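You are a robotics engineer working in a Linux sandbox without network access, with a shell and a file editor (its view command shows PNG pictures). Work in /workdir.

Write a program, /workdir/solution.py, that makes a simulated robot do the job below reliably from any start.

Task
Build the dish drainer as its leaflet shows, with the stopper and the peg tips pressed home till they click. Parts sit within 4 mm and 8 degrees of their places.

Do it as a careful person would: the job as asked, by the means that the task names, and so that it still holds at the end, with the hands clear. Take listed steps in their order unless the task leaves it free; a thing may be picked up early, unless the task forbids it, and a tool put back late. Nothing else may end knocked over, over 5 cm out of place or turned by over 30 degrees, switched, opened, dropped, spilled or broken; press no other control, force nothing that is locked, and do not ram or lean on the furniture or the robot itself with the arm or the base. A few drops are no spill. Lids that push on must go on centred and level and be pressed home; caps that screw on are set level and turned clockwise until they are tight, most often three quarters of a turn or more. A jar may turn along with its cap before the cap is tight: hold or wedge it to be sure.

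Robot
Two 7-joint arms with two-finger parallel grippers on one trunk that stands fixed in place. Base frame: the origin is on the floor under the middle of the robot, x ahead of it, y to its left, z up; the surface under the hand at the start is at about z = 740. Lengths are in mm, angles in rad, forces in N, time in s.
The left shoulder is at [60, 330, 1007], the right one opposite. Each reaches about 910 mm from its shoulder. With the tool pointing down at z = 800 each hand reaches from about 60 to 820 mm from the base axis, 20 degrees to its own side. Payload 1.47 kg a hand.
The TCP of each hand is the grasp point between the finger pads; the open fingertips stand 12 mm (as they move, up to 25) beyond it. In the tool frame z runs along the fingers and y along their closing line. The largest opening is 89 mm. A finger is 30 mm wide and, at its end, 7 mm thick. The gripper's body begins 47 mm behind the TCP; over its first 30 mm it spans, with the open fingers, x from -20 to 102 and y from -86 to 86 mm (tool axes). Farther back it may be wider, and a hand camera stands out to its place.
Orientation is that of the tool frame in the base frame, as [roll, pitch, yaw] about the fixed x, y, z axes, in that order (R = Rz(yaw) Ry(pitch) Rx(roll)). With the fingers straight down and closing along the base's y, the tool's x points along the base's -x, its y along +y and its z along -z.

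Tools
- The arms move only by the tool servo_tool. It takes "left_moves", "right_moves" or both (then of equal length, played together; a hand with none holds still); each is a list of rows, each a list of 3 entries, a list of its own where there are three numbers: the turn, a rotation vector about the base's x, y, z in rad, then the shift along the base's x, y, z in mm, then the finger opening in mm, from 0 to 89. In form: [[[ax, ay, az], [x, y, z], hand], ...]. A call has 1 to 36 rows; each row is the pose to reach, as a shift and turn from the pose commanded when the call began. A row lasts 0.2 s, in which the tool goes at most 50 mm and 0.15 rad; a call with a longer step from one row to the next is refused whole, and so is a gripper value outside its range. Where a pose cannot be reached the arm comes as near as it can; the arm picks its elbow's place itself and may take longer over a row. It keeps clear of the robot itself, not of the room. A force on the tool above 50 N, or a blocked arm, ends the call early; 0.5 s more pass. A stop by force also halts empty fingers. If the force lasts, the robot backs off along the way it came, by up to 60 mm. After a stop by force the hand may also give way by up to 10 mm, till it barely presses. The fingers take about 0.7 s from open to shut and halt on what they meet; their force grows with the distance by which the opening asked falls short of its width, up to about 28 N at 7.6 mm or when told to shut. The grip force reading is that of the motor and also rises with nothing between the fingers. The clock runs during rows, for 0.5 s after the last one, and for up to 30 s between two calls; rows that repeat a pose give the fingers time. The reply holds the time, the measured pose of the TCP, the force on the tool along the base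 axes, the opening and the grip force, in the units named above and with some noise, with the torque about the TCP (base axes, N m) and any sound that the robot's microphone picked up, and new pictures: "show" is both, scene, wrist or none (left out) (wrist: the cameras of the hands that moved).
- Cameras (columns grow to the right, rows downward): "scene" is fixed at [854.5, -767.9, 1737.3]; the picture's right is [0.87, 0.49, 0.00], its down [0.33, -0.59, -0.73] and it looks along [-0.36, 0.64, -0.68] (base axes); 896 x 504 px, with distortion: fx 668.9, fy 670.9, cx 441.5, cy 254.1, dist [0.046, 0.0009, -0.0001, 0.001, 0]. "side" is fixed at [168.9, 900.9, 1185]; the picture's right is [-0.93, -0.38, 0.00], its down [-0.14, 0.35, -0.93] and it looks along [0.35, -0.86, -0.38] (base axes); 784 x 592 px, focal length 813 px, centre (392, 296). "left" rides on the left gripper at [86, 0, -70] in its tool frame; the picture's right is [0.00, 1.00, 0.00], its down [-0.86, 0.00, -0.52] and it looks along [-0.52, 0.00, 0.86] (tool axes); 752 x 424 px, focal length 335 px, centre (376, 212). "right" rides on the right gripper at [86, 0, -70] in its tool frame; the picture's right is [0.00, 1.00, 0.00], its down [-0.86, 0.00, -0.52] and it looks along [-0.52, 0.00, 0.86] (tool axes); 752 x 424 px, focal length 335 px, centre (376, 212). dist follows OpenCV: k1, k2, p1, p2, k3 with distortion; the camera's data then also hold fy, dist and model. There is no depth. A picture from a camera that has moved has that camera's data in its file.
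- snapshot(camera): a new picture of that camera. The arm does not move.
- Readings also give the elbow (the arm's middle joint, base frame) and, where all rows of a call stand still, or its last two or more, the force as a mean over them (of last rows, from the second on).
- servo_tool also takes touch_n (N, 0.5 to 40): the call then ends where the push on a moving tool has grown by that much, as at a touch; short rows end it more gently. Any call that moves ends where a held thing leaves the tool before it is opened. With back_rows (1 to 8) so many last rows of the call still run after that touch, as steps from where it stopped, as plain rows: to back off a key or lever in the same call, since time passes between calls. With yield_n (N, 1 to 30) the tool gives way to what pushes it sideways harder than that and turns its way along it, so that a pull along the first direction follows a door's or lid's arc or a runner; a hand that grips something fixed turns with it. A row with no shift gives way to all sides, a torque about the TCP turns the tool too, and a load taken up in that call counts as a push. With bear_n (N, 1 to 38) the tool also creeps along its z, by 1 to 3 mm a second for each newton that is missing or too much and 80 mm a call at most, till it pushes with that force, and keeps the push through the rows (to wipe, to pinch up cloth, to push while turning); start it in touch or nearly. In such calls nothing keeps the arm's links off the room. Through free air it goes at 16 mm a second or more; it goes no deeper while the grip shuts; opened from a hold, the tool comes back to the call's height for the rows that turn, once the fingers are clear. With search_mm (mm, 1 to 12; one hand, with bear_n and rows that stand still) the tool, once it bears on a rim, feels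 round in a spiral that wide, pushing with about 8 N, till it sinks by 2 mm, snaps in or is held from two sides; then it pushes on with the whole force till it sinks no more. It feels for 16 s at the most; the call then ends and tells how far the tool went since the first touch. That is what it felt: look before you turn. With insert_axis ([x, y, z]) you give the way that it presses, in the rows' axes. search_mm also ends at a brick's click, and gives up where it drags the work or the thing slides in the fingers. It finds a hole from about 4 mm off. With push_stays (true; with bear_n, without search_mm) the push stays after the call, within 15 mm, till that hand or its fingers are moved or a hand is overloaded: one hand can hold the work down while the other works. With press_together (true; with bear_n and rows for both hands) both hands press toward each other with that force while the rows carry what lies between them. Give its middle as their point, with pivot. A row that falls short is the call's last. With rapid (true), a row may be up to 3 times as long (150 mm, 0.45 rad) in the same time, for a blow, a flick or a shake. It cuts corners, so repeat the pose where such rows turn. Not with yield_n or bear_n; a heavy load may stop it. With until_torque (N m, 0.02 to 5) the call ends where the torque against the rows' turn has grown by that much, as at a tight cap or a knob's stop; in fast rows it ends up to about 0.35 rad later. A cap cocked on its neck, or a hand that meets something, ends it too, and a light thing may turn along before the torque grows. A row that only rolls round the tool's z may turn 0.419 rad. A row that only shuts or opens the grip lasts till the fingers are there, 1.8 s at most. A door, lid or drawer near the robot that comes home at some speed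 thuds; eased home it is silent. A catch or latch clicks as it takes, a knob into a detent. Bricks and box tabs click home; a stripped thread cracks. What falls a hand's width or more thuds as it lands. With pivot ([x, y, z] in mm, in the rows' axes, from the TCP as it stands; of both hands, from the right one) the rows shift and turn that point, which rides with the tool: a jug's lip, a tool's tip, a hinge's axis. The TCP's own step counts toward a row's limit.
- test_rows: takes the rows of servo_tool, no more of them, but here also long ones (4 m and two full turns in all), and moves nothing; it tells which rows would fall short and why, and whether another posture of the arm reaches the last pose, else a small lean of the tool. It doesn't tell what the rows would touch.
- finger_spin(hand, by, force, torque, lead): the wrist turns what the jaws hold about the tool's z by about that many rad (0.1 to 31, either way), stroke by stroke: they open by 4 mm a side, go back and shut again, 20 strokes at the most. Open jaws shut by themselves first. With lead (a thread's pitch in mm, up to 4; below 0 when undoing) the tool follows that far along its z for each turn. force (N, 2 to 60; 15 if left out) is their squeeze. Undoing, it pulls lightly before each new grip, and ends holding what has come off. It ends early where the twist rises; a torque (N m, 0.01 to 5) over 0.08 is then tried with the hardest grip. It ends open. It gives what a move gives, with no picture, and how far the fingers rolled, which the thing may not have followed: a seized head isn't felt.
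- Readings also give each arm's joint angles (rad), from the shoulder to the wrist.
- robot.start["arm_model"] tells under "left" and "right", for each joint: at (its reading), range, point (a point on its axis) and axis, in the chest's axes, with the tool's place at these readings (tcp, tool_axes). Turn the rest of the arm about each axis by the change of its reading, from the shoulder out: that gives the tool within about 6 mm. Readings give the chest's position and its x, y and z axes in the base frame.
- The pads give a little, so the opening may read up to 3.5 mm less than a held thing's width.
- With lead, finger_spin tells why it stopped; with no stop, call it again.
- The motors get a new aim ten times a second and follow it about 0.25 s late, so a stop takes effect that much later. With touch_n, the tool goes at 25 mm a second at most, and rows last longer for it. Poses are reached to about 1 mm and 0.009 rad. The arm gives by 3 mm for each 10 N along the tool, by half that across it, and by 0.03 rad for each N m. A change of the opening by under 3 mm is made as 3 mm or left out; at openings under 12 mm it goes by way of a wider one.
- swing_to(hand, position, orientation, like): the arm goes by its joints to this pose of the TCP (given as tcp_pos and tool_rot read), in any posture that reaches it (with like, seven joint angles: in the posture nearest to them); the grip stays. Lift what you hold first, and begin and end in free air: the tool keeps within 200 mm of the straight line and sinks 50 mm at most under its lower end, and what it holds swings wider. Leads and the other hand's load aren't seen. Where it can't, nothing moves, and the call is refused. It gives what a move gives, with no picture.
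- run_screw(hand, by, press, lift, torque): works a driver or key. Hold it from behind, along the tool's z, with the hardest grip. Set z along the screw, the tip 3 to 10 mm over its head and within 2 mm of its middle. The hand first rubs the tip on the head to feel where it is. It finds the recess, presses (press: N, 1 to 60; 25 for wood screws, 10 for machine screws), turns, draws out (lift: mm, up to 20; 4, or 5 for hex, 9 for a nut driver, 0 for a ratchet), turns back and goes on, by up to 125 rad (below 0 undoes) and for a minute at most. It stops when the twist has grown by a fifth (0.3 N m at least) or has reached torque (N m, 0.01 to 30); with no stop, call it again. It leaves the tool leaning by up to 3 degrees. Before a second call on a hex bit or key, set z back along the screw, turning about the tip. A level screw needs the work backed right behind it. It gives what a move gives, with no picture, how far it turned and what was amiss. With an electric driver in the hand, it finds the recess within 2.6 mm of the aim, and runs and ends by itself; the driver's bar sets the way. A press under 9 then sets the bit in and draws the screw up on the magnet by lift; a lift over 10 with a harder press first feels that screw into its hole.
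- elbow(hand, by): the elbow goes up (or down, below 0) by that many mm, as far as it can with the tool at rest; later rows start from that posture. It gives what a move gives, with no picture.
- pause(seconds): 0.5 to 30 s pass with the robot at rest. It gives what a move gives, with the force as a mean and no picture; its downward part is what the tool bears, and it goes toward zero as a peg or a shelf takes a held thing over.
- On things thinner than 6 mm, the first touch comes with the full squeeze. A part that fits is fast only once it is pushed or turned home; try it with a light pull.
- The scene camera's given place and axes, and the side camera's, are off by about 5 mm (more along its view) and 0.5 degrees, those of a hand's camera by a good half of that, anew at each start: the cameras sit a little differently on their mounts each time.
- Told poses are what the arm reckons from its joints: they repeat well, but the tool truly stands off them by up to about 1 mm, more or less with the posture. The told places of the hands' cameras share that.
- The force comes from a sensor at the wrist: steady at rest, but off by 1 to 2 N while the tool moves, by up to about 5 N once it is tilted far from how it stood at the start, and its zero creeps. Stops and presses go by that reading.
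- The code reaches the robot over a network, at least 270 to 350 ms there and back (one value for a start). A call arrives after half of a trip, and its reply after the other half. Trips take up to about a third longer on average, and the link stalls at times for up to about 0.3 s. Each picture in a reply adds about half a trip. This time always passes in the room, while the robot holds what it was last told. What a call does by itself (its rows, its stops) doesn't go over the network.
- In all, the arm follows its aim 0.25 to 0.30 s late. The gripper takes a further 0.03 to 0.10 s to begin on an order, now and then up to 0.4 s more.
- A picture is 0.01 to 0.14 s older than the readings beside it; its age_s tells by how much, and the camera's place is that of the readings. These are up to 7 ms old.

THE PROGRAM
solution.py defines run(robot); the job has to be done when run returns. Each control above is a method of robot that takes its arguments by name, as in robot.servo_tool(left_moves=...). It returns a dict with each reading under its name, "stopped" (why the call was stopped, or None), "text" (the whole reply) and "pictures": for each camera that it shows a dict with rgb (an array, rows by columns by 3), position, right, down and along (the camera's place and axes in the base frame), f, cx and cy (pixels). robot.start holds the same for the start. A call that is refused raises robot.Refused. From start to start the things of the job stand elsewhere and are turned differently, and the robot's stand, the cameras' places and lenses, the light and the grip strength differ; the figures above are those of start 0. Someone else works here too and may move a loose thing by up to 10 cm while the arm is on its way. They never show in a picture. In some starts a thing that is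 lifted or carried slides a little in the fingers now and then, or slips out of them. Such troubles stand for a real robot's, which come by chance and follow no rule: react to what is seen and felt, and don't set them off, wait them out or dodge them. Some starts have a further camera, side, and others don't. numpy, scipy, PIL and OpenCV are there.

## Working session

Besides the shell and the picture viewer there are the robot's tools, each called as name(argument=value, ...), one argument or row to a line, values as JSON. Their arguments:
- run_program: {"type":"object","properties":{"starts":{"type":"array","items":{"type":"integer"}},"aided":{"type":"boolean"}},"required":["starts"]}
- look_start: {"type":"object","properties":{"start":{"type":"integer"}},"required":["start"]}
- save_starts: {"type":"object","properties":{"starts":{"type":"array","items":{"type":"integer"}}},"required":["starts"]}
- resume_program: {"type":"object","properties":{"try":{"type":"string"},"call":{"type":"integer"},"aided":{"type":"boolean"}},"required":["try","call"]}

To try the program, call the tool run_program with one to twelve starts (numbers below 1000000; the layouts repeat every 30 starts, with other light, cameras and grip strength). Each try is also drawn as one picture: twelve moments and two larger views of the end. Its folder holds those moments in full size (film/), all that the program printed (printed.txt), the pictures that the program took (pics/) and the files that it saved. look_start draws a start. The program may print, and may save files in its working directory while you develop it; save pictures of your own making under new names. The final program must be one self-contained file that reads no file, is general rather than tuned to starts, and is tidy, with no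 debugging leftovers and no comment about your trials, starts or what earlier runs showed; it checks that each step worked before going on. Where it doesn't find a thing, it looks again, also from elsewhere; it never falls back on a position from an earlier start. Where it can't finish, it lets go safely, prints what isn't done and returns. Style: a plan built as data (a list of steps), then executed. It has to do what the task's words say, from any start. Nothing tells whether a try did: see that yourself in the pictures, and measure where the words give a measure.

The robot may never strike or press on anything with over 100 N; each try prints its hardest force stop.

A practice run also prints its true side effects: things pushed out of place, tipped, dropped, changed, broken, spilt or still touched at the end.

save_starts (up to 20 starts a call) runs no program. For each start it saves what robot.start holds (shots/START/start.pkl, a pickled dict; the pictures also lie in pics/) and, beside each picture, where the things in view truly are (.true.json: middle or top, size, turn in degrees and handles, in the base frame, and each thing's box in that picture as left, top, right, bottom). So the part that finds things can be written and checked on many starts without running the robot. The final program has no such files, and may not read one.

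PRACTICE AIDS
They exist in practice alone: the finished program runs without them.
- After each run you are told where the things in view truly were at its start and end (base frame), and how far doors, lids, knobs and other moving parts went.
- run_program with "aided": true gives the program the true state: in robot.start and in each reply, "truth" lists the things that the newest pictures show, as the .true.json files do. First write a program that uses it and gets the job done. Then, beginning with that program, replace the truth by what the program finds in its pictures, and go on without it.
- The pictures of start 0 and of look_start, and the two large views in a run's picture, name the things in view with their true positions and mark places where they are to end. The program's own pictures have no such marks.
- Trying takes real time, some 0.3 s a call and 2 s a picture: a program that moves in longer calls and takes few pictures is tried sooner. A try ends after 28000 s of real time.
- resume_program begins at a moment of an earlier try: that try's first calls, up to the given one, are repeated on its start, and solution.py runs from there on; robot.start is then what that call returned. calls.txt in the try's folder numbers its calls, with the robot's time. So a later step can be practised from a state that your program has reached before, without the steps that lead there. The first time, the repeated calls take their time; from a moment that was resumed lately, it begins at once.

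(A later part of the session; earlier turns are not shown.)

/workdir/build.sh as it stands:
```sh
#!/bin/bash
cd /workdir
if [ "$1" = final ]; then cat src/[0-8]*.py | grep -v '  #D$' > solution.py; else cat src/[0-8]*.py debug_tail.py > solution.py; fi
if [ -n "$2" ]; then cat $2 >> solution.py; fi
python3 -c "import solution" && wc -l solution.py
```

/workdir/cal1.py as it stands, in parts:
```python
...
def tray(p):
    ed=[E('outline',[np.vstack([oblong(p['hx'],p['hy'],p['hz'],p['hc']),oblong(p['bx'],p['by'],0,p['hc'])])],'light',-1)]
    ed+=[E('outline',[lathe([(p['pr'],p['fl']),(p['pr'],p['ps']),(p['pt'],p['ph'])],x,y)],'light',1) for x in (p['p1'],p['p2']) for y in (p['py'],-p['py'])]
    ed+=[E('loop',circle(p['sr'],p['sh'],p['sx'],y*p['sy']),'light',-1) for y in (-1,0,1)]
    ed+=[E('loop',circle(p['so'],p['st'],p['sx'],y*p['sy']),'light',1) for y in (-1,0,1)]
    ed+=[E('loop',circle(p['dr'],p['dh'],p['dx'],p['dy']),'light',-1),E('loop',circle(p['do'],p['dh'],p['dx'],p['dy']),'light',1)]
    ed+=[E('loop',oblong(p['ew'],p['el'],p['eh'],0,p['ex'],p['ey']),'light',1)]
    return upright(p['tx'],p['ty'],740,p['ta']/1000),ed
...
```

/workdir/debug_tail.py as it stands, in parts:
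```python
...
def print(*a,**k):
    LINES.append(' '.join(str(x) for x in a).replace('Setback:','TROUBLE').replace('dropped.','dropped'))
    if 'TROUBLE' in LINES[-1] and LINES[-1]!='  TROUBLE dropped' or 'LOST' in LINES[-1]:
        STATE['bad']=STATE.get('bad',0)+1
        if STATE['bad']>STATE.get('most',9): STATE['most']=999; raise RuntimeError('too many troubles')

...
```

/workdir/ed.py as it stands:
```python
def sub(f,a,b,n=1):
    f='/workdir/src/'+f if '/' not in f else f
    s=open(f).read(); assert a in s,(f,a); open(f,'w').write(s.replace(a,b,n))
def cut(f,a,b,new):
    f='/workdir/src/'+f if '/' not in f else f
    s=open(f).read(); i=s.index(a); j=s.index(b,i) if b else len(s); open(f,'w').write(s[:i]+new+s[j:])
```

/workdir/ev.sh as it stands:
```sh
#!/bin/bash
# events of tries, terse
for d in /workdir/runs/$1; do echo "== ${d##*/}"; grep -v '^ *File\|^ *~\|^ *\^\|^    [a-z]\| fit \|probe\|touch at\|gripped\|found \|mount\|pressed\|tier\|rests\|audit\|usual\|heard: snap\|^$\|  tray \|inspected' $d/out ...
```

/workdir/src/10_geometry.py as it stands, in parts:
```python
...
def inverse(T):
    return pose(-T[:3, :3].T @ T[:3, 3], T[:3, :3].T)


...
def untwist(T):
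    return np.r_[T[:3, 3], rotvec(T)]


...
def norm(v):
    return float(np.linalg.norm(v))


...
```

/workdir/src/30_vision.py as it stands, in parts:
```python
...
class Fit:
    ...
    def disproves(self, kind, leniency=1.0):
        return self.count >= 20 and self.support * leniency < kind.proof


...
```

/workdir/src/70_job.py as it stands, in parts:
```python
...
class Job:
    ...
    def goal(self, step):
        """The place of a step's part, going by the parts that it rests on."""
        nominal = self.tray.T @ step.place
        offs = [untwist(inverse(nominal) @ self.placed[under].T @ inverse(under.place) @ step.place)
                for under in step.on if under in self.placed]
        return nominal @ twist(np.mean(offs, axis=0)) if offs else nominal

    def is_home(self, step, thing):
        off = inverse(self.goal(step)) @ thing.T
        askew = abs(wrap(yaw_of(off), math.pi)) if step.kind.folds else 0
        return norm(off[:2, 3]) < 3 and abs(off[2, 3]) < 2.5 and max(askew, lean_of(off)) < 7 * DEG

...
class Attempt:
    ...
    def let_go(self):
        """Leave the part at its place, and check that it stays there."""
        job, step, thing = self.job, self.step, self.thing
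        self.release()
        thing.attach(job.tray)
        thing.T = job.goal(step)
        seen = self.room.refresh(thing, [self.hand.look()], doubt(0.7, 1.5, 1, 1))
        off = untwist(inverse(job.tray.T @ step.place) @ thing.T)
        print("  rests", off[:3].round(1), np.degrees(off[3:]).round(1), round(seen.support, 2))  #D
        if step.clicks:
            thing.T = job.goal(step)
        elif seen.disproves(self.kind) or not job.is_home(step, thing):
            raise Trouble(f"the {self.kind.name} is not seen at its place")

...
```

```bash
cd /workdir && cat > e.py <<'EOF'
from ed import *
sub('70_job.py','off = inverse(self.goal(step)) @ thing.T\n        askew','off = inverse(self.goal(step) @ step.kind.middle) @ thing.T @ step.kind.middle\n        askew')
sub('70_job.py','return norm(off[:2, 3]) < 3 and abs(off[2, 3]) < 2.5','return norm(off[:2, 3]) < 4 and abs(off[2, 3]) < 2.5')
sub('70_job.py','elif seen.disproves(self.kind) or not','elif seen.disproves(self.kind, 1.4) or not')
sub('70_job.py','''        off = untwist(inverse(job.tray.T @ step.place) @ thing.T)
''','''        off = untwist(inverse(job.tray.T @ step.place) @ thing.T)  #D
''')
EOF
python3 e.py; ./build.sh
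```

```text
2182 solution.py
```

run_program(
  starts=[30,31,32,33,55,59],
)

```text
start 30: the program ran to its end; ended at 1218 s after 614 calls; force stops 0; side effects: none; picture: runs/039_start30/film.png
truly, at the start (base frame, mm): bamboo rail middle [284.0, 254.0, 750.0], turned -93.0 degrees; bamboo rail middle [276.0, -55.0, 750.0], turned -104.0 degrees; plate hoop middle [405.0, 379.0, 794.0], turned 4.0 degrees; plate hoop middle [441.0, 381.0, 794.0], turned 4.0 degrees; plate hoop middle [477.0, 384.0, 794.0], turned 4.0 degrees; plate hoop middle [513.0, 387.0, 794.0], turned 4.0 degrees; plate hoop middle [549.0, 389.0, 794.0], turned 4.0 degrees; plate hoop middle [585.0, 392.0, 794.0], turned 4.0 degrees; glass peg middle [485.0, -259.0, 801.0], turned 93.0 degrees; glass peg middle [440.0, -261.0, 801.0], turned 93.0 degrees; glass peg middle [395.0, -264.0, 801.0], turned 93.0 degrees; cream cutlery holder middle [502.0, -124.0, 790.0], turned -109.0 degrees; divider middle [529.0, -257.0, 800.0], turned -87.0 degrees; divider middle [574.0, -255.0, 800.0], turned -87.0 degrees; peg tip middle [358.0, -327.0, 750.0], turned -158.0 degrees; peg tip middle [360.0, -154.0, 750.0], turned -176.0 degrees
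truly, at the end (base frame, mm): bamboo rail middle [403.0, 183.0, 755.0], turned -90.0 degrees; bamboo rail middle [503.0, 183.0, 755.0], turned -90.0 degrees; plate hoop middle [453.0, 255.0, 795.0], turned -90.0 degrees; plate hoop middle [452.0, 226.0, 795.0], turned -90.0 degrees; plate hoop middle [452.0, 197.0, 795.0], turned -90.0 degrees; plate hoop middle [452.0, 168.0, 795.0], turned -90.0 degrees; plate hoop middle [453.0, 139.0, 795.0], turned -90.0 degrees; plate hoop middle [453.0, 110.0, 795.0], turned -90.0 degrees; glass peg middle [380.0, 40.0, 802.0], turned 137.0 degrees; glass peg middle [452.0, 40.0, 802.0], turned 131.0 degrees; glass peg middle [524.0, 40.0, 802.0], turned 139.0 degrees; cream cutlery holder middle [495.0, -25.0, 795.0], turned -91.0 degrees; divider middle [513.0, -26.0, 805.0], turned -91.0 degrees; divider middle [478.0, -25.0, 805.0], turned -91.0 degrees; peg tip middle [524.0, 40.0, 858.0], turned 177.0 degrees; peg tip middle [452.0, 40.0, 858.0], turned 165.0 degrees
 cpu 149.3 calls 614 undone [] 0 troubles

start 31: the program ran to its end; ended at 1099 s after 568 calls; force stops 0; side effects: none; picture: runs/039_start31/film.png
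truly, at the start (base frame, mm): bamboo rail middle [334.0, 241.0, 750.0], turned -107.0 degrees; bamboo rail middle [316.0, -30.0, 750.0], turned -95.0 degrees; plate hoop middle [446.0, 374.0, 794.0], turned -9.0 degrees; plate hoop middle [482.0, 368.0, 794.0], turned -9.0 degrees; plate hoop middle [517.0, 362.0, 794.0], turned -9.0 degrees; plate hoop middle [553.0, 356.0, 794.0], turned -9.0 degrees; plate hoop middle [588.0, 351.0, 794.0], turned -9.0 degrees; plate hoop middle [624.0, 345.0, 794.0], turned -9.0 degrees; glass peg middle [531.0, -304.0, 801.0], turned 87.0 degrees; glass peg middle [486.0, -301.0, 801.0], turned 87.0 degrees; glass peg middle [441.0, -299.0, 801.0], turned 87.0 degrees; cream cutlery holder middle [584.0, -199.0, 790.0], turned 91.0 degrees; divider middle [575.0, -306.0, 800.0], turned -93.0 degrees; divider middle [619.0, -309.0, 800.0], turned -93.0 degrees; peg tip middle [319.0, -197.0, 750.0], turned 26.0 degrees; peg tip middle [286.0, -350.0, 750.0], turned -61.0 degrees
truly, at the end (base frame, mm): bamboo rail middle [451.0, 133.0, 755.0], turned -90.0 degrees; bamboo rail middle [551.0, 132.0, 755.0], turned -90.0 degrees; plate hoop middle [501.0, 205.0, 795.0], turned -90.0 degrees; plate hoop middle [502.0, 175.0, 795.0], turned -90.0 degrees; plate hoop middle [501.0, 150.0, 795.0], turned -90.0 degrees; plate hoop middle [502.0, 118.0, 795.0], turned -90.0 degrees; plate hoop middle [501.0, 89.0, 795.0], turned -90.0 degrees; plate hoop middle [501.0, 61.0, 795.0], turned -90.0 degrees; glass peg middle [430.0, -10.0, 802.0], turned 139.0 degrees; glass peg middle [501.0, -10.0, 802.0], turned 153.0 degrees; glass peg middle [573.0, -10.0, 802.0], turned 133.0 degrees; cream cutlery holder middle [545.0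, -76.0, 795.0], turned 90.0 degrees; divider middle [563.0, -76.0, 805.0], turned -90.0 degrees; divider middle [527.0, -77.0, 805.0], turned -90.0 degrees; peg tip middle [501.0, -10.0, 858.0], turned 1.0 degrees; peg tip middle [573.0, -10.0, 858.0], turned 14.0 degrees
 cpu 86.2 calls 568 undone [] 0 troubles

start 32: the program ran to its end; ended at 1150 s after 596 calls; force stops 0; side effects: none; picture: runs/039_start32/film.png
truly, at the start (base frame, mm): bamboo rail middle [323.0, 164.0, 750.0], turned -78.0 degrees; bamboo rail middle [357.0, -245.0, 750.0], turned -179.0 degrees; plate hoop middle [453.0, 264.0, 794.0], turned -8.0 degrees; plate hoop middle [489.0, 259.0, 794.0], turned -8.0 degrees; plate hoop middle [525.0, 254.0, 794.0], turned -8.0 degrees; plate hoop middle [560.0, 249.0, 794.0], turned -8.0 degrees; plate hoop middle [596.0, 244.0, 794.0], turned -8.0 degrees; plate hoop middle [632.0, 239.0, 794.0], turned -8.0 degrees; glass peg middle [510.0, -365.0, 801.0], turned 89.0 degrees; glass peg middle [465.0, -364.0, 801.0], turned 89.0 degrees; glass peg middle [420.0, -363.0, 801.0], turned 89.0 degrees; cream cutlery holder middle [600.0, -275.0, 790.0], turned -88.0 degrees; divider middle [554.0, -366.0, 800.0], turned -91.0 degrees; divider middle [599.0, -368.0, 800.0], turned -91.0 degrees; peg tip middle [316.0, -167.0, 750.0], turned -88.0 degrees; peg tip middle [345.0, -413.0, 750.0], turned -132.0 degrees
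truly, at the end (base frame, mm): bamboo rail middle [552.0, 32.0, 755.0], turned -90.0 degrees; bamboo rail middle [452.0, 33.0, 755.0], turned -90.0 degrees; plate hoop middle [501.0, 105.0, 795.0], turned 90.0 degrees; plate hoop middle [502.0, 76.0, 795.0], turned 90.0 degrees; plate hoop middle [501.0, 47.0, 795.0], turned 89.0 degrees; plate hoop middle [501.0, 19.0, 795.0], turned 89.0 degrees; plate hoop middle [501.0, -10.0, 795.0], turned 90.0 degrees; plate hoop middle [501.0, -39.0, 795.0], turned 89.0 degrees; glass peg middle [430.0, -110.0, 802.0], turned 120.0 degrees; glass peg middle [502.0, -110.0, 802.0], turned 148.0 degrees; glass peg middle [574.0, -110.0, 802.0], turned 153.0 degrees; cream cutlery holder middle [545.0, -176.0, 795.0], turned -90.0 degrees; divider middle [563.0, -176.0, 805.0], turned 90.0 degrees; divider middle [527.0, -176.0, 805.0], turned 90.0 degrees; peg tip middle [574.0, -110.0, 858.0], turned -130.0 degrees; peg tip middle [502.0, -110.0, 858.0], turned -119.0 degrees
 cpu 120.9 calls 596 undone [] 0 troubles

start 33: the program ran to its end; ended at 1881 s after 900 calls; force stops 0; side effects: none; picture: runs/039_start33/film.png
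truly, at the start (base frame, mm): bamboo rail middle [358.0, 226.0, 750.0], turned -86.0 degrees; bamboo rail middle [301.0, -114.0, 750.0], turned -96.0 degrees; plate hoop middle [417.0, 323.0, 794.0], turned -1.0 degrees; plate hoop middle [453.0, 323.0, 794.0], turned -1.0 degrees; plate hoop middle [489.0, 322.0, 794.0], turned -1.0 degrees; plate hoop middle [525.0, 322.0, 794.0], turned -1.0 degrees; plate hoop middle [561.0, 321.0, 794.0], turned -1.0 degrees; plate hoop middle [597.0, 321.0, 794.0], turned -1.0 degrees; glass peg middle [428.0, -337.0, 801.0], turned 93.0 degrees; glass peg middle [383.0, -339.0, 801.0], turned 93.0 degrees; glass peg middle [338.0, -341.0, 801.0], turned 93.0 degrees; cream cutlery holder middle [600.0, -214.0, 790.0], turned -86.0 degrees; divider middle [472.0, -335.0, 800.0], turned -87.0 degrees; divider middle [517.0, -333.0, 800.0], turned -87.0 degrees; peg tip middle [321.0, 62.0, 750.0], turned 133.0 degrees; peg tip middle [375.0, -434.0, 750.0], turned -83.0 degrees
truly, at the end (base frame, mm): bamboo rail middle [445.0, 81.0, 755.0], turned -91.0 degrees; bamboo rail middle [545.0, 79.0, 755.0], turned -91.0 degrees; plate hoop middle [496.0, 153.0, 795.0], turned 89.0 degrees; plate hoop middle [495.0, 124.0, 795.0], turned 89.0 degrees; plate hoop middle [494.0, 95.0, 795.0], turned 89.0 degrees; plate hoop middle [495.0, 66.0, 795.0], turned 89.0 degrees; plate hoop middle [494.0, 37.0, 795.0], turned 89.0 degrees; plate hoop middle [494.0, 7.0, 795.0], turned 89.0 degrees; glass peg middle [420.0, -61.0, 802.0], turned 135.0 degrees; glass peg middle [492.0, -62.0, 802.0], turned 154.0 degrees; glass peg middle [564.0, -63.0, 802.0], turned 148.0 degrees; cream cutlery holder middle [534.0, -128.0, 795.0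], turned -91.0 degrees; divider middle [552.0, -129.0, 805.0], turned 89.0 degrees; divider middle [516.0, -127.0, 805.0], turned 89.0 degrees; peg tip middle [564.0, -63.0, 858.0], turned 71.0 degrees; peg tip middle [492.0, -62.0, 858.0], turned -63.0 degrees
 cpu 162.2 calls 900 undone [] 2 troubles

start 55: the program ran to its end; ended at 1162 s after 581 calls; force stops 0; side effects: none; picture: runs/039_start55/film.png
truly, at the start (base frame, mm): bamboo rail middle [475.0, 247.0, 750.0], turned -100.0 degrees; bamboo rail middle [505.0, -66.0, 750.0], turned -84.0 degrees; plate hoop middle [588.0, 360.0, 794.0], turned -7.0 degrees; plate hoop middle [624.0, 356.0, 794.0], turned -7.0 degrees; plate hoop middle [659.0, 351.0, 794.0], turned -7.0 degrees; plate hoop middle [695.0, 347.0, 794.0], turned -7.0 degrees; plate hoop middle [731.0, 342.0, 794.0], turned -7.0 degrees; plate hoop middle [767.0, 338.0, 794.0], turned -7.0 degrees; glass peg middle [743.0, -283.0, 801.0], turned 91.0 degrees; glass peg middle [698.0, -284.0, 801.0], turned 91.0 degrees; glass peg middle [653.0, -284.0, 801.0], turned 91.0 degrees; cream cutlery holder middle [684.0, -186.0, 790.0], turned -71.0 degrees; divider middle [787.0, -283.0, 800.0], turned -89.0 degrees; divider middle [832.0, -282.0, 800.0], turned -89.0 degrees; peg tip middle [896.0, -133.0, 750.0], turned -41.0 degrees; peg tip middle [515.0, 114.0, 750.0], turned 94.0 degrees
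truly, at the end (base frame, mm): bamboo rail middle [702.0, 133.0, 755.0], turned -90.0 degrees; bamboo rail middle [602.0, 133.0, 755.0], turned -90.0 degrees; plate hoop middle [652.0, 205.0, 795.0], turned -89.0 degrees; plate hoop middle [652.0, 176.0, 795.0], turned -90.0 degrees; plate hoop middle [652.0, 147.0, 795.0], turned -90.0 degrees; plate hoop middle [652.0, 118.0, 795.0], turned -90.0 degrees; plate hoop middle [653.0, 89.0, 795.0], turned -90.0 degrees; plate hoop middle [652.0, 58.0, 795.0], turned -90.0 degrees; glass peg middle [580.0, -10.0, 802.0], turned 118.0 degrees; glass peg middle [652.0, -10.0, 802.0], turned 162.0 degrees; glass peg middle [724.0, -10.0, 802.0], turned 73.0 degrees; cream cutlery holder middle [695.0, -75.0, 795.0], turned -90.0 degrees; divider middle [713.0, -75.0, 805.0], turned -90.0 degrees; divider middle [677.0, -75.0, 805.0], turned -90.0 degrees; peg tip middle [580.0, -10.0, 858.0], turned -44.0 degrees; peg tip middle [652.0, -10.0, 858.0], turned 90.0 degrees
 cpu 110.4 calls 581 undone [] 0 troubles

start 59: the program ran to its end; ended at 1119 s after 567 calls; force stops 0; side effects: none; picture: runs/039_start59/film.png
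truly, at the start (base frame, mm): bamboo rail middle [395.0, 292.0, 750.0], turned -85.0 degrees; bamboo rail middle [390.0, 43.0, 750.0], turned -81.0 degrees; plate hoop middle [512.0, 425.0, 794.0], turned -4.0 degrees; plate hoop middle [548.0, 423.0, 794.0], turned -4.0 degrees; plate hoop middle [584.0, 420.0, 794.0], turned -4.0 degrees; plate hoop middle [620.0, 417.0, 794.0], turned -4.0 degrees; plate hoop middle [656.0, 414.0, 794.0], turned -4.0 degrees; plate hoop middle [692.0, 412.0, 794.0], turned -4.0 degrees; glass peg middle [645.0, -255.0, 801.0], turned 89.0 degrees; glass peg middle [600.0, -254.0, 801.0], turned 89.0 degrees; glass peg middle [555.0, -254.0, 801.0], turned 89.0 degrees; cream cutlery holder middle [501.0, -129.0, 790.0], turned -94.0 degrees; divider middle [689.0, -255.0, 800.0], turned -91.0 degrees; divider middle [734.0, -256.0, 800.0], turned -91.0 degrees; peg tip middle [327.0, 201.0, 750.0], turned 114.0 degrees; peg tip middle [386.0, -109.0, 750.0], turned 154.0 degrees
truly, at the end (base frame, mm): bamboo rail middle [502.0, 183.0, 755.0], turned -90.0 degrees; bamboo rail middle [602.0, 183.0, 755.0], turned -90.0 degrees; plate hoop middle [552.0, 257.0, 795.0], turned -90.0 degrees; plate hoop middle [552.0, 226.0, 795.0], turned -90.0 degrees; plate hoop middle [552.0, 195.0, 795.0], turned -90.0 degrees; plate hoop middle [552.0, 168.0, 795.0], turned -90.0 degrees; plate hoop middle [551.0, 140.0, 795.0], turned -90.0 degrees; plate hoop middle [551.0, 111.0, 795.0], turned -90.0 degrees; glass peg middle [480.0, 40.0, 802.0], turned 120.0 degrees; glass peg middle [552.0, 40.0, 802.0], turned 133.0 degrees; glass peg middle [624.0, 40.0, 802.0], turned 154.0 degrees; cream cutlery holder middle [595.0, -26.0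, 795.0], turned -90.0 degrees; divider middle [613.0, -25.0, 805.0], turned -90.0 degrees; divider middle [577.0, -26.0, 805.0], turned -90.0 degrees; peg tip middle [624.0, 40.0, 858.0], turned 60.0 degrees; peg tip middle [552.0, 40.0, 858.0], turned 122.0 degrees
 cpu 98.6 calls 567 undone [] 0 troubles
```

```bash
cd /workdir; ./ev.sh '039*' 80 1800
```

```text
== 039_start30
stopper|ra1|ra2|ho1|ho2|ho3|ho4|ho5|ho6|cutlery holder| af| af| af|di1| #413 TEST left hand  the arm would meet the other arm| #414 TEST left hand  the arm would meet the other arm| af|di2|pe1|pe2|pe3|ti1|ti2|ti3|The dish drainer is built.|cpu 149.3 calls 614|

== 039_start31
stopper| af| #108  it sank and bears again, or is held from two sides| searched -5.4 [-1.7 0.2 1.6] [-0.3 -0.5]|ra1| af|ra2|ho1|ho2|ho3|ho4|ho5|ho6|cutlery holder|di1|di2|pe1|pe2|pe3|ti1|ti2|ti3|The dish drainer is built.|cpu 86.2 calls 568|

== 039_start32
stopper| af|ra1|ra2|ho1|ho2|ho3| af|ho4| af|ho5| af|ho6| af|cutlery holder|di1|di2| af|pe1|pe2|pe3|ti1|ti2|ti3|The dish drainer is built.|cpu 120.9 calls 596|

== 039_start33
stopper| TROUBLE the stopper is not where it was.| FOUND stopper [ 391.7 -194.5 753.7 0. 0. ] None|stopper| af| searched -2.5 [ 3.5 -8.8 10.9] [ 1.8 -10.2]|ra1| af| af| af| TROUBLE the rail does not go home.| FOUND rail [ 300.4 -114.4 750.7 -96.4 0. ] None|ra1|ra2|ho1|ho2|ho3|ho4|ho5|ho6|cutlery holder| af|di1|di2|pe1|pe2|pe3|ti1|ti2|ti3|The dish drainer is built.|cpu 162.2 calls 900|

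== 039_start55
stopper|ra1|ra2|ho1|ho2|ho3|ho4|ho5|ho6| af| af| af|cutlery holder|di1| af|di2|pe1|pe2|pe3|ti1|ti2|ti3|The dish drainer is built.|cpu 110.4 calls 581|

== 039_start59
stopper|ra1|ra2|ho1|ho2|ho3| af|ho4|ho5|ho6|cutlery holder|di1|di2|pe1|pe2|pe3| af| af|ti1|ti2|ti3|The dish drainer is built.|cpu 98.6 calls 567|
```

```bash
cd /workdir && cat > t26.py <<'EOF'
import glob,re,sys
# per step: the sequence of probes, for steps with more than one
for d in sorted(sum((glob.glob('/workdir/runs/'+p) for p in sys.argv[2:]),[])):
    cur=None; seq=[]; out=[]
    def flush():
        if cur and re.match(sys.argv[1],cur) and (len([s for s in seq if s[0] in 'PFa'])>1 or sys.argv[1]=='stop'): print(d[-11:].replace('_start',':'),cur[:9],' '.join(seq))
    for l in open(d+'/out.txt'):
        if l[0]!=' ' and l.strip(): flush(); cur=l.strip(); seq=[]
        m=re.match(r'\s*probe (\w+) (\S+) \[.*\] \[(.*)\]',l)
        if m: seq.append(('P' if m[1]=='True' else 'F')+m[2]+'('+','.join(m[3].split())+')')
        m=re.match(r'\s*(touch at|pressed to|searched) (\S+)',l)
        if m: seq.append(m[1][0]+m[2])
        if 'afresh ' in l and ' fit ' not in l: seq.append('af')
    flush()
EOF
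python3 t26.py stop '026*' '033*' '038*' '039*'; python3 t26.py '[^s]' '038*' '039*' | cut -c1-260
```

```text
026:16 stopper i F-4.1(0.2,-0.) t0.6 p-2.3
026:23 stopper i F-1.5(-0.3,0.1) af F-3.3(-0.3,0.4) t1.4 p-2.0
026:24 stopper i P-3.5(0.,0.) t1.3 p-1.3
026:25 stopper i 
026:25 stopper i 
026:25 stopper i 
026:25 stopper i 
026:25 stopper i 
026:25 stopper i 
026:25 stopper i 
026:25 stopper i 
026:26 stopper i F-1.3(-0.5,0.8) af P-4.1(-0.4,0.2) t0.6 p-1.8
/026:5 stopper i F-2.2(0.4,0.2) t2.3 p-3.4
033:20 stopper i 
033:20 stopper i F-3.1(0.1,0.2) t1.8 p-2.4
033:21 stopper i 
033:21 stopper i F-0.3(-0.4,0.6) af F-2.8(0.1,0.5) t1.9 p-2.6
033:27 stopper i 
033:27 stopper i 
033:27 stopper i F-0.1(-0.4,0.4) af F-3.5(-0.2,0.) t1.1 p-3.1
033:28 stopper i 
033:28 stopper i 
033:28 stopper i 
033:28 stopper i F-3.7(-0.2,0.2) t1.0 p-1.2
033:29 stopper i 
033:29 stopper i F-3.2(0.5,0.2) t1.5 p-0.8
/033:7 stopper i 
/033:7 stopper i P-4.6(-0.4,-0.4) t0.0 p-1.7
038:35 stopper i F-3.7(-0.4,0.4) t1.0 p-2.7
038:37 stopper i F-3.5(0.2,-0.2) t1.2 p-1.7
038:50 stopper i 
038:50 stopper i F0.3(-0.5,-0.2) af F-2.8(-0.3,0.5) t1.9 p-4.4
038:51 stopper i F-0.7(0.,-0.3) af F-3.2(0.1,0.6) t1.5 p-1.2
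038:57 stopper i F-3.5(-0.1,0.2) t1.2 p-1.4
038:58 stopper i F-3.6(-0.7,0.1) t1.1 p-2.1
039:30 stopper i F-4.2(0.5,0.2) t0.5 p-2.4
039:31 stopper i F-1.7(0.4,-0.) af F-1.3(-0.4,0.4) s-5.4 t-0.7
039:32 stopper i F-1.6(-0.1,0.4) af F-3.6(0.,0.1) t1.0 p-1.9
039:33 stopper i 
039:33 stopper i F-0.1(-0.2,1.2) af F-0.1(0.7,0.1) s-2.5 t2.4 p-1.7
039:55 stopper i P-3.9(-0.1,0.) t0.8 p-2.5
039:59 stopper i F-3.5(0.3,0.) t1.5 p-1.3
038:35 rail 2 on af P-5.0(0.1,-0.1) t-0.0
038:37 hoop 5 in af P-4.9(-0.2,-0.3) t0.8
038:37 divider 2 F-0.5(-0.9,-0.6) af P-5.2(-0.3,0.3) t-0.7
038:51 hoop 1 in af P-5.7(-0.,-0.6) t0.3
038:51 hoop 4 in af P-5.2(-0.4,0.2) t-1.3
038:51 cutlery h af F-2.5(0.7,0.4) t7.0 p6.9 p5.5 af F-2.0(-0.1,-0.) t6.6 p-1.8
038:51 divider 1 af P-5.6(-1.1,0.3) t-0.2
039:30 cutlery h F-2.3(0.1,-0.1) t7.2 p7.0 p7.1 af F-2.1(0.9,-0.) t7.0 p6.1 p4.7 af F-2.4(1.1,0.6) t7.4 p6.4 p5.2 af F-1.7(0.6,0.5) F-1.4(0.2,-0.) F-1.7(-0.1,0.2) F-1.6(-1.,-0.9) F-1.9(1.8,-0.2) F-1.6(-0.3,-0.8) F-1.8(0.1,1.4) P-5.0(-1.5,0.5) t-1.3
039:30 divider 1 F-0.7(-0.9,-0.6) af P-5.0(0.,-0.2) t-0.4
039:31 rail 1 on F-0.6(1.,0.4) af F0.9(-0.,-0.2) F-0.7(1.1,1.1) F0.9(-1.2,-0.8) F1.2(-1.,-0.2) F-4.2(1.2,0.4) t1.0
039:32 hoop 3 in af P-4.7(0.2,0.5) t1.9
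039:32 hoop 4 in af P-5.4(0.4,0.3) t2.3
039:32 hoop 5 in af P-4.9(0.4,0.2) t0.2
039:32 hoop 6 in af P-4.6(0.1,0.1) t1.0
039:32 divider 2 F-0.6(-0.6,-0.5) af P-4.9(-0.8,0.3) t-0.2
039:33 rail 1 on F2.0(-0.3,0.3) af F2.3(-0.,0.2) F1.6(-0.1,0.3) F2.0(-0.,-0.4) F1.7(-1.2,0.3) F-0.1(1.9,-0.3) F1.4(-0.2,-0.5) F2.3(-0.,1.) F1.4(-1.,0.8) F1.5(-2.1,-0.6) F0.1(2.1,0.7) F0.1(1.4,-0.6) F1.5(-0.8,-1.2) F1.5(0.,-1.1) F2.4(0.3,1.8) F1.7(-0.3,0.7) af 
039:33 cutlery h F-1.3(0.7,-0.5) af P-5.2(0.,0.8) t-0.4
039:55 hoop 6 in af af af P-4.3(0.3,-0.) t0.5
039:55 divider 1 F-1.2(-1.2,-0.3) af P-5.5(-0.6,0.2) t-0.7
039:59 hoop 3 in af P-5.0(-0.2,-0.) t-0.3
039:59 peg 3 in  af af P-5.0(-0.6,0.1) t-1.8
```

```bash
cd /workdir && grep -v "measure_afresh<\|fit rail\|fit hoop rack" runs/039_start55/out.txt | grep -A22 "^hoop 6" | sed 's/  */ /g; s/<.*//' | cut -c1-125 | tail -19; echo; grep -v "measure_afresh<\|fit peg block" runs/039_start59/out.txt | grep -A16 "^peg 3" | sed 's/  */ /g; s/<.*//' | cut -c1-125 | tail -12; echo; grep "fit tray\|fit stopper.*let_go" runs/039_start33/out.txt | sed -n '9,22p' | sed 's/  */ /g; s/<.*//; s/d=.*sup/sup/'; cat runs/03[89]*/out.txt | grep "fit tray.*view_from_aside" | sed 's/.*sup //; s/ e [0-9.]* n/ /; s/ view.*//' | sort -n | head -14 | tr '\n' ','
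```

```text
 gripped 6.0 [ 0.3 0.8 -0.2]
 #270 fit tray [652.4 65.3 740. -89.8 0. ] d=[-0.2 0.3 -0. ] [ 0. 0. -0.] sup 0.87 e 0.89 n 503 follow_tray
 #270 fit hoop [652.2 63.7 789.9 -0.1 0.5] d=[-0.4 2.8 0.2] [ 0.1 0.2 -0. ] sup 0.32 e 0.52 n 125 measure
 afresh 1 [ 0.2 0. 0.6 0. -0.2 -0. ] 0.83 0.84
 #285 fit tray [652.3 65.2 739.8 -89.8 0. ] d=[ 0.1 -0.1 -0.1] [0. 0. 0.] sup 0.87 e 0.89 n 502 follow_tray
 #285 fit hoop [654.8 63.2 788.7 0.2 0.9] d=[ 2.7 2.9 -0.7] [ 0.1 -1. 0. ] sup 0.34 e 0.66 n 127 measure
 afresh 1 [ 0. 0.1 0.7 0.1 -0.5 -0.1] 0.82 0.86
 #300 fit tray [652.3 65.4 739.7 -89.9 0. ] d=[-0.2 -0. -0.1] [ 0. 0. -0.1] sup 0.88 e 0.90 n 502 follow_tray
 #300 fit hoop [652.2 60.6 789.4 0.2 0.4] d=[ 0.1 0. -0. ] [ 0. -0.1 0. ] sup 0.80 e 0.97 n 56 measure
 #302 fit tray [652.3 65. 739.6 -90. 0. ] d=[ 0.4 0. -0.1] [ 0. 0. -0.] sup 0.87 e 0.90 n 524 follow_tray
 #302 fit hoop [652.4 63.4 767. 0.2 0.3] d=[ 0.6 3. -0.1] [ 0.1 -0.2 -0. ] sup 0.31 e 0.20 n 118 measure
 afresh 1 [-0.2 0.1 0.9 0.1 -0.3 -0.1] 0.82 0.85
 #317 fit tray [652.3 65.2 739.7 -89.9 0. ] d=[-0.2 0. 0.1] [-0. 0. 0.] sup 0.88 e 0.91 n 502 follow_tray
 #317 fit hoop [653.4 60.8 789.2 0.2 0.4] d=[ 0.9 0. -0.3] [ 0. -0.4 0. ] sup 0.82 e 0.94 n 67 measure
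 #319 fit tray [652.3 64.8 739.7 -89.9 0. ] d=[ 0.4 -0.1 -0. ] [-0. 0. 0.] sup 0.86 e 0.88 n 519 follow_tray
 #319 fit hoop [651.4 59.5 768.1 0.2 0.6] d=[0.1 0. 0. ] [ 0. -0. 0.] sup 0.79 e 0.97 n 60 measure
 probe True -4.3 [ 0.4 0.3 -0.4] [ 0.3 -0. ]
 touch at 0.5 [0.2 0.2 0.3] [ 0.1 -0.2]
 #325 fit hoop [652.2 60.6 745.1 -0.4 2.1] d=[-0.1 0.6 0.4] [ 1.9 -0. -0.5] sup 0.88 e 0.90 n 160 let_go

 #435 fit tray [552.5 115.2 740.1 -89.8 0.1] d=[0.3 0.2 0.1] [-0. 0. 0.] sup 0.67 e 0.68 n 363 follow_tray
 #435 fit peg [481.4 42. 794.7 44.9 1.2] d=[1.4 0.2 2.3] [-0. -1.2 -0. ] sup 0.72 e 0.50 n 85 measure
 afresh 1 [ 1.4 -0.1 -1. 0.1 -0.4 0. ] 0.83 0.66
 #448 fit tray [552.6 114.8 740.2 -89.8 0.1] d=[0.4 0.1 0.1] [-0. 0. 0.] sup 0.66 e 0.66 n 348 follow_tray
 #448 fit peg [480.5 39.7 791.6 45.4 0.6] d=[-0.4 0.1 -1.3] [ 0. 0.7 -0. ] sup 0.88 e 0.88 n 83 measure
 afresh 1 [ 3.9 -0.1 2.8 0.1 -2.9 -0. ] 0.78 0.75
 #461 fit tray [552.4 115.4 740.2 -89.8 0.1] d=[-0.5 -0.2 0. ] [-0. 0. 0.1] sup 0.65 e 0.66 n 371 follow_tray
 #461 fit peg [480.1 40.3 793.2 45. 0.2] d=[ 0.1 0.1 -0.1] [ 0. -0. -0.] sup 0.79 e 0.65 n 78 measure
 #463 fit tray [552. 115.6 740.2 -89.7 0.1] d=[-0.2 -0.4 -0. ] [-0. 0. 0.1] sup 0.63 e 0.65 n 310 follow_tray
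 #463 fit peg [481. 40.5 770.6 45.4 0.3] d=[ 0.2 0.1 -0. ] [ 0. -0.1 0. ] sup 0.81 e 0.72 n 78 measure
 probe True -5.0 [ 0.2 -0.2 0.9] [-0.6 0.1]
 touch at -1.8 [0.2 0.6 1.6] [-1. 0.8]

 #205 fit tray [497.3 13.8 740.5 -89.4 0.1] sup 0.72 e 0.52 n 30 follow_tray
 #214 fit tray [492.7 12.4 739.9 -91. 0.1] sup 0.91 e 0.90 n 350 view_from_aside
 #223 fit tray [497.7 13.5 740.4 -89.5 0.1] sup 0.61 e 0.58 n 38 follow_tray
 #225 fit tray [497.7 13.5 740.4 -89.5 0.1] sup 0.74 e 0.55 n 30 follow_tray
 #276 fit tray [493. 12.5 740.4 -91.1 0.1] sup 0.90 e 0.88 n 349 view_from_aside
 #285 fit tray [497.7 13.3 740.4 -89.5 0.1] sup 0.64 e 0.57 n 41 follow_tray
 #287 fit tray [497.4 14. 740.5 -89.5 0.1] sup 0.74 e 0.57 n 30 follow_tray
 #338 fit tray [492.8 12.5 740. -91. 0.1] sup 0.90 e 0.88 n 347 view_from_aside
 #347 fit tray [497.7 13. 740.4 -89.5 0.1] sup 0.62 e 0.58 n 39 follow_tray
 #349 fit tray [497.7 13.4 740.4 -89.5 0.1] sup 0.76 e 0.58 n 30 follow_tray
 #477 fit tray [492.6 12.6 740.3 -91.1 0.1] sup 0.71 e 0.60 n 40 follow_tray
 #479 fit tray [493.3 12.1 740.3 -91. 0.1] sup 0.73 e 0.58 n 29 follow_tray
 #503 fit tray [493.2 11.9 740.5 -90.9 0.1] sup 0.94 e 0.91 n 90 follow_tray
 #505 fit tray [492.5 12.5 740.2 -91. 0.1] sup 0.92 e 0.77 n 49 follow_tray
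0.61  265,0.65  227,0.69  226,0.70  340,0.70  88,0.75  387,0.76  407,0.77  227,0.77  228,0.78  228,0.80  290,0.81  215,0.81  325,0.81  333,
```

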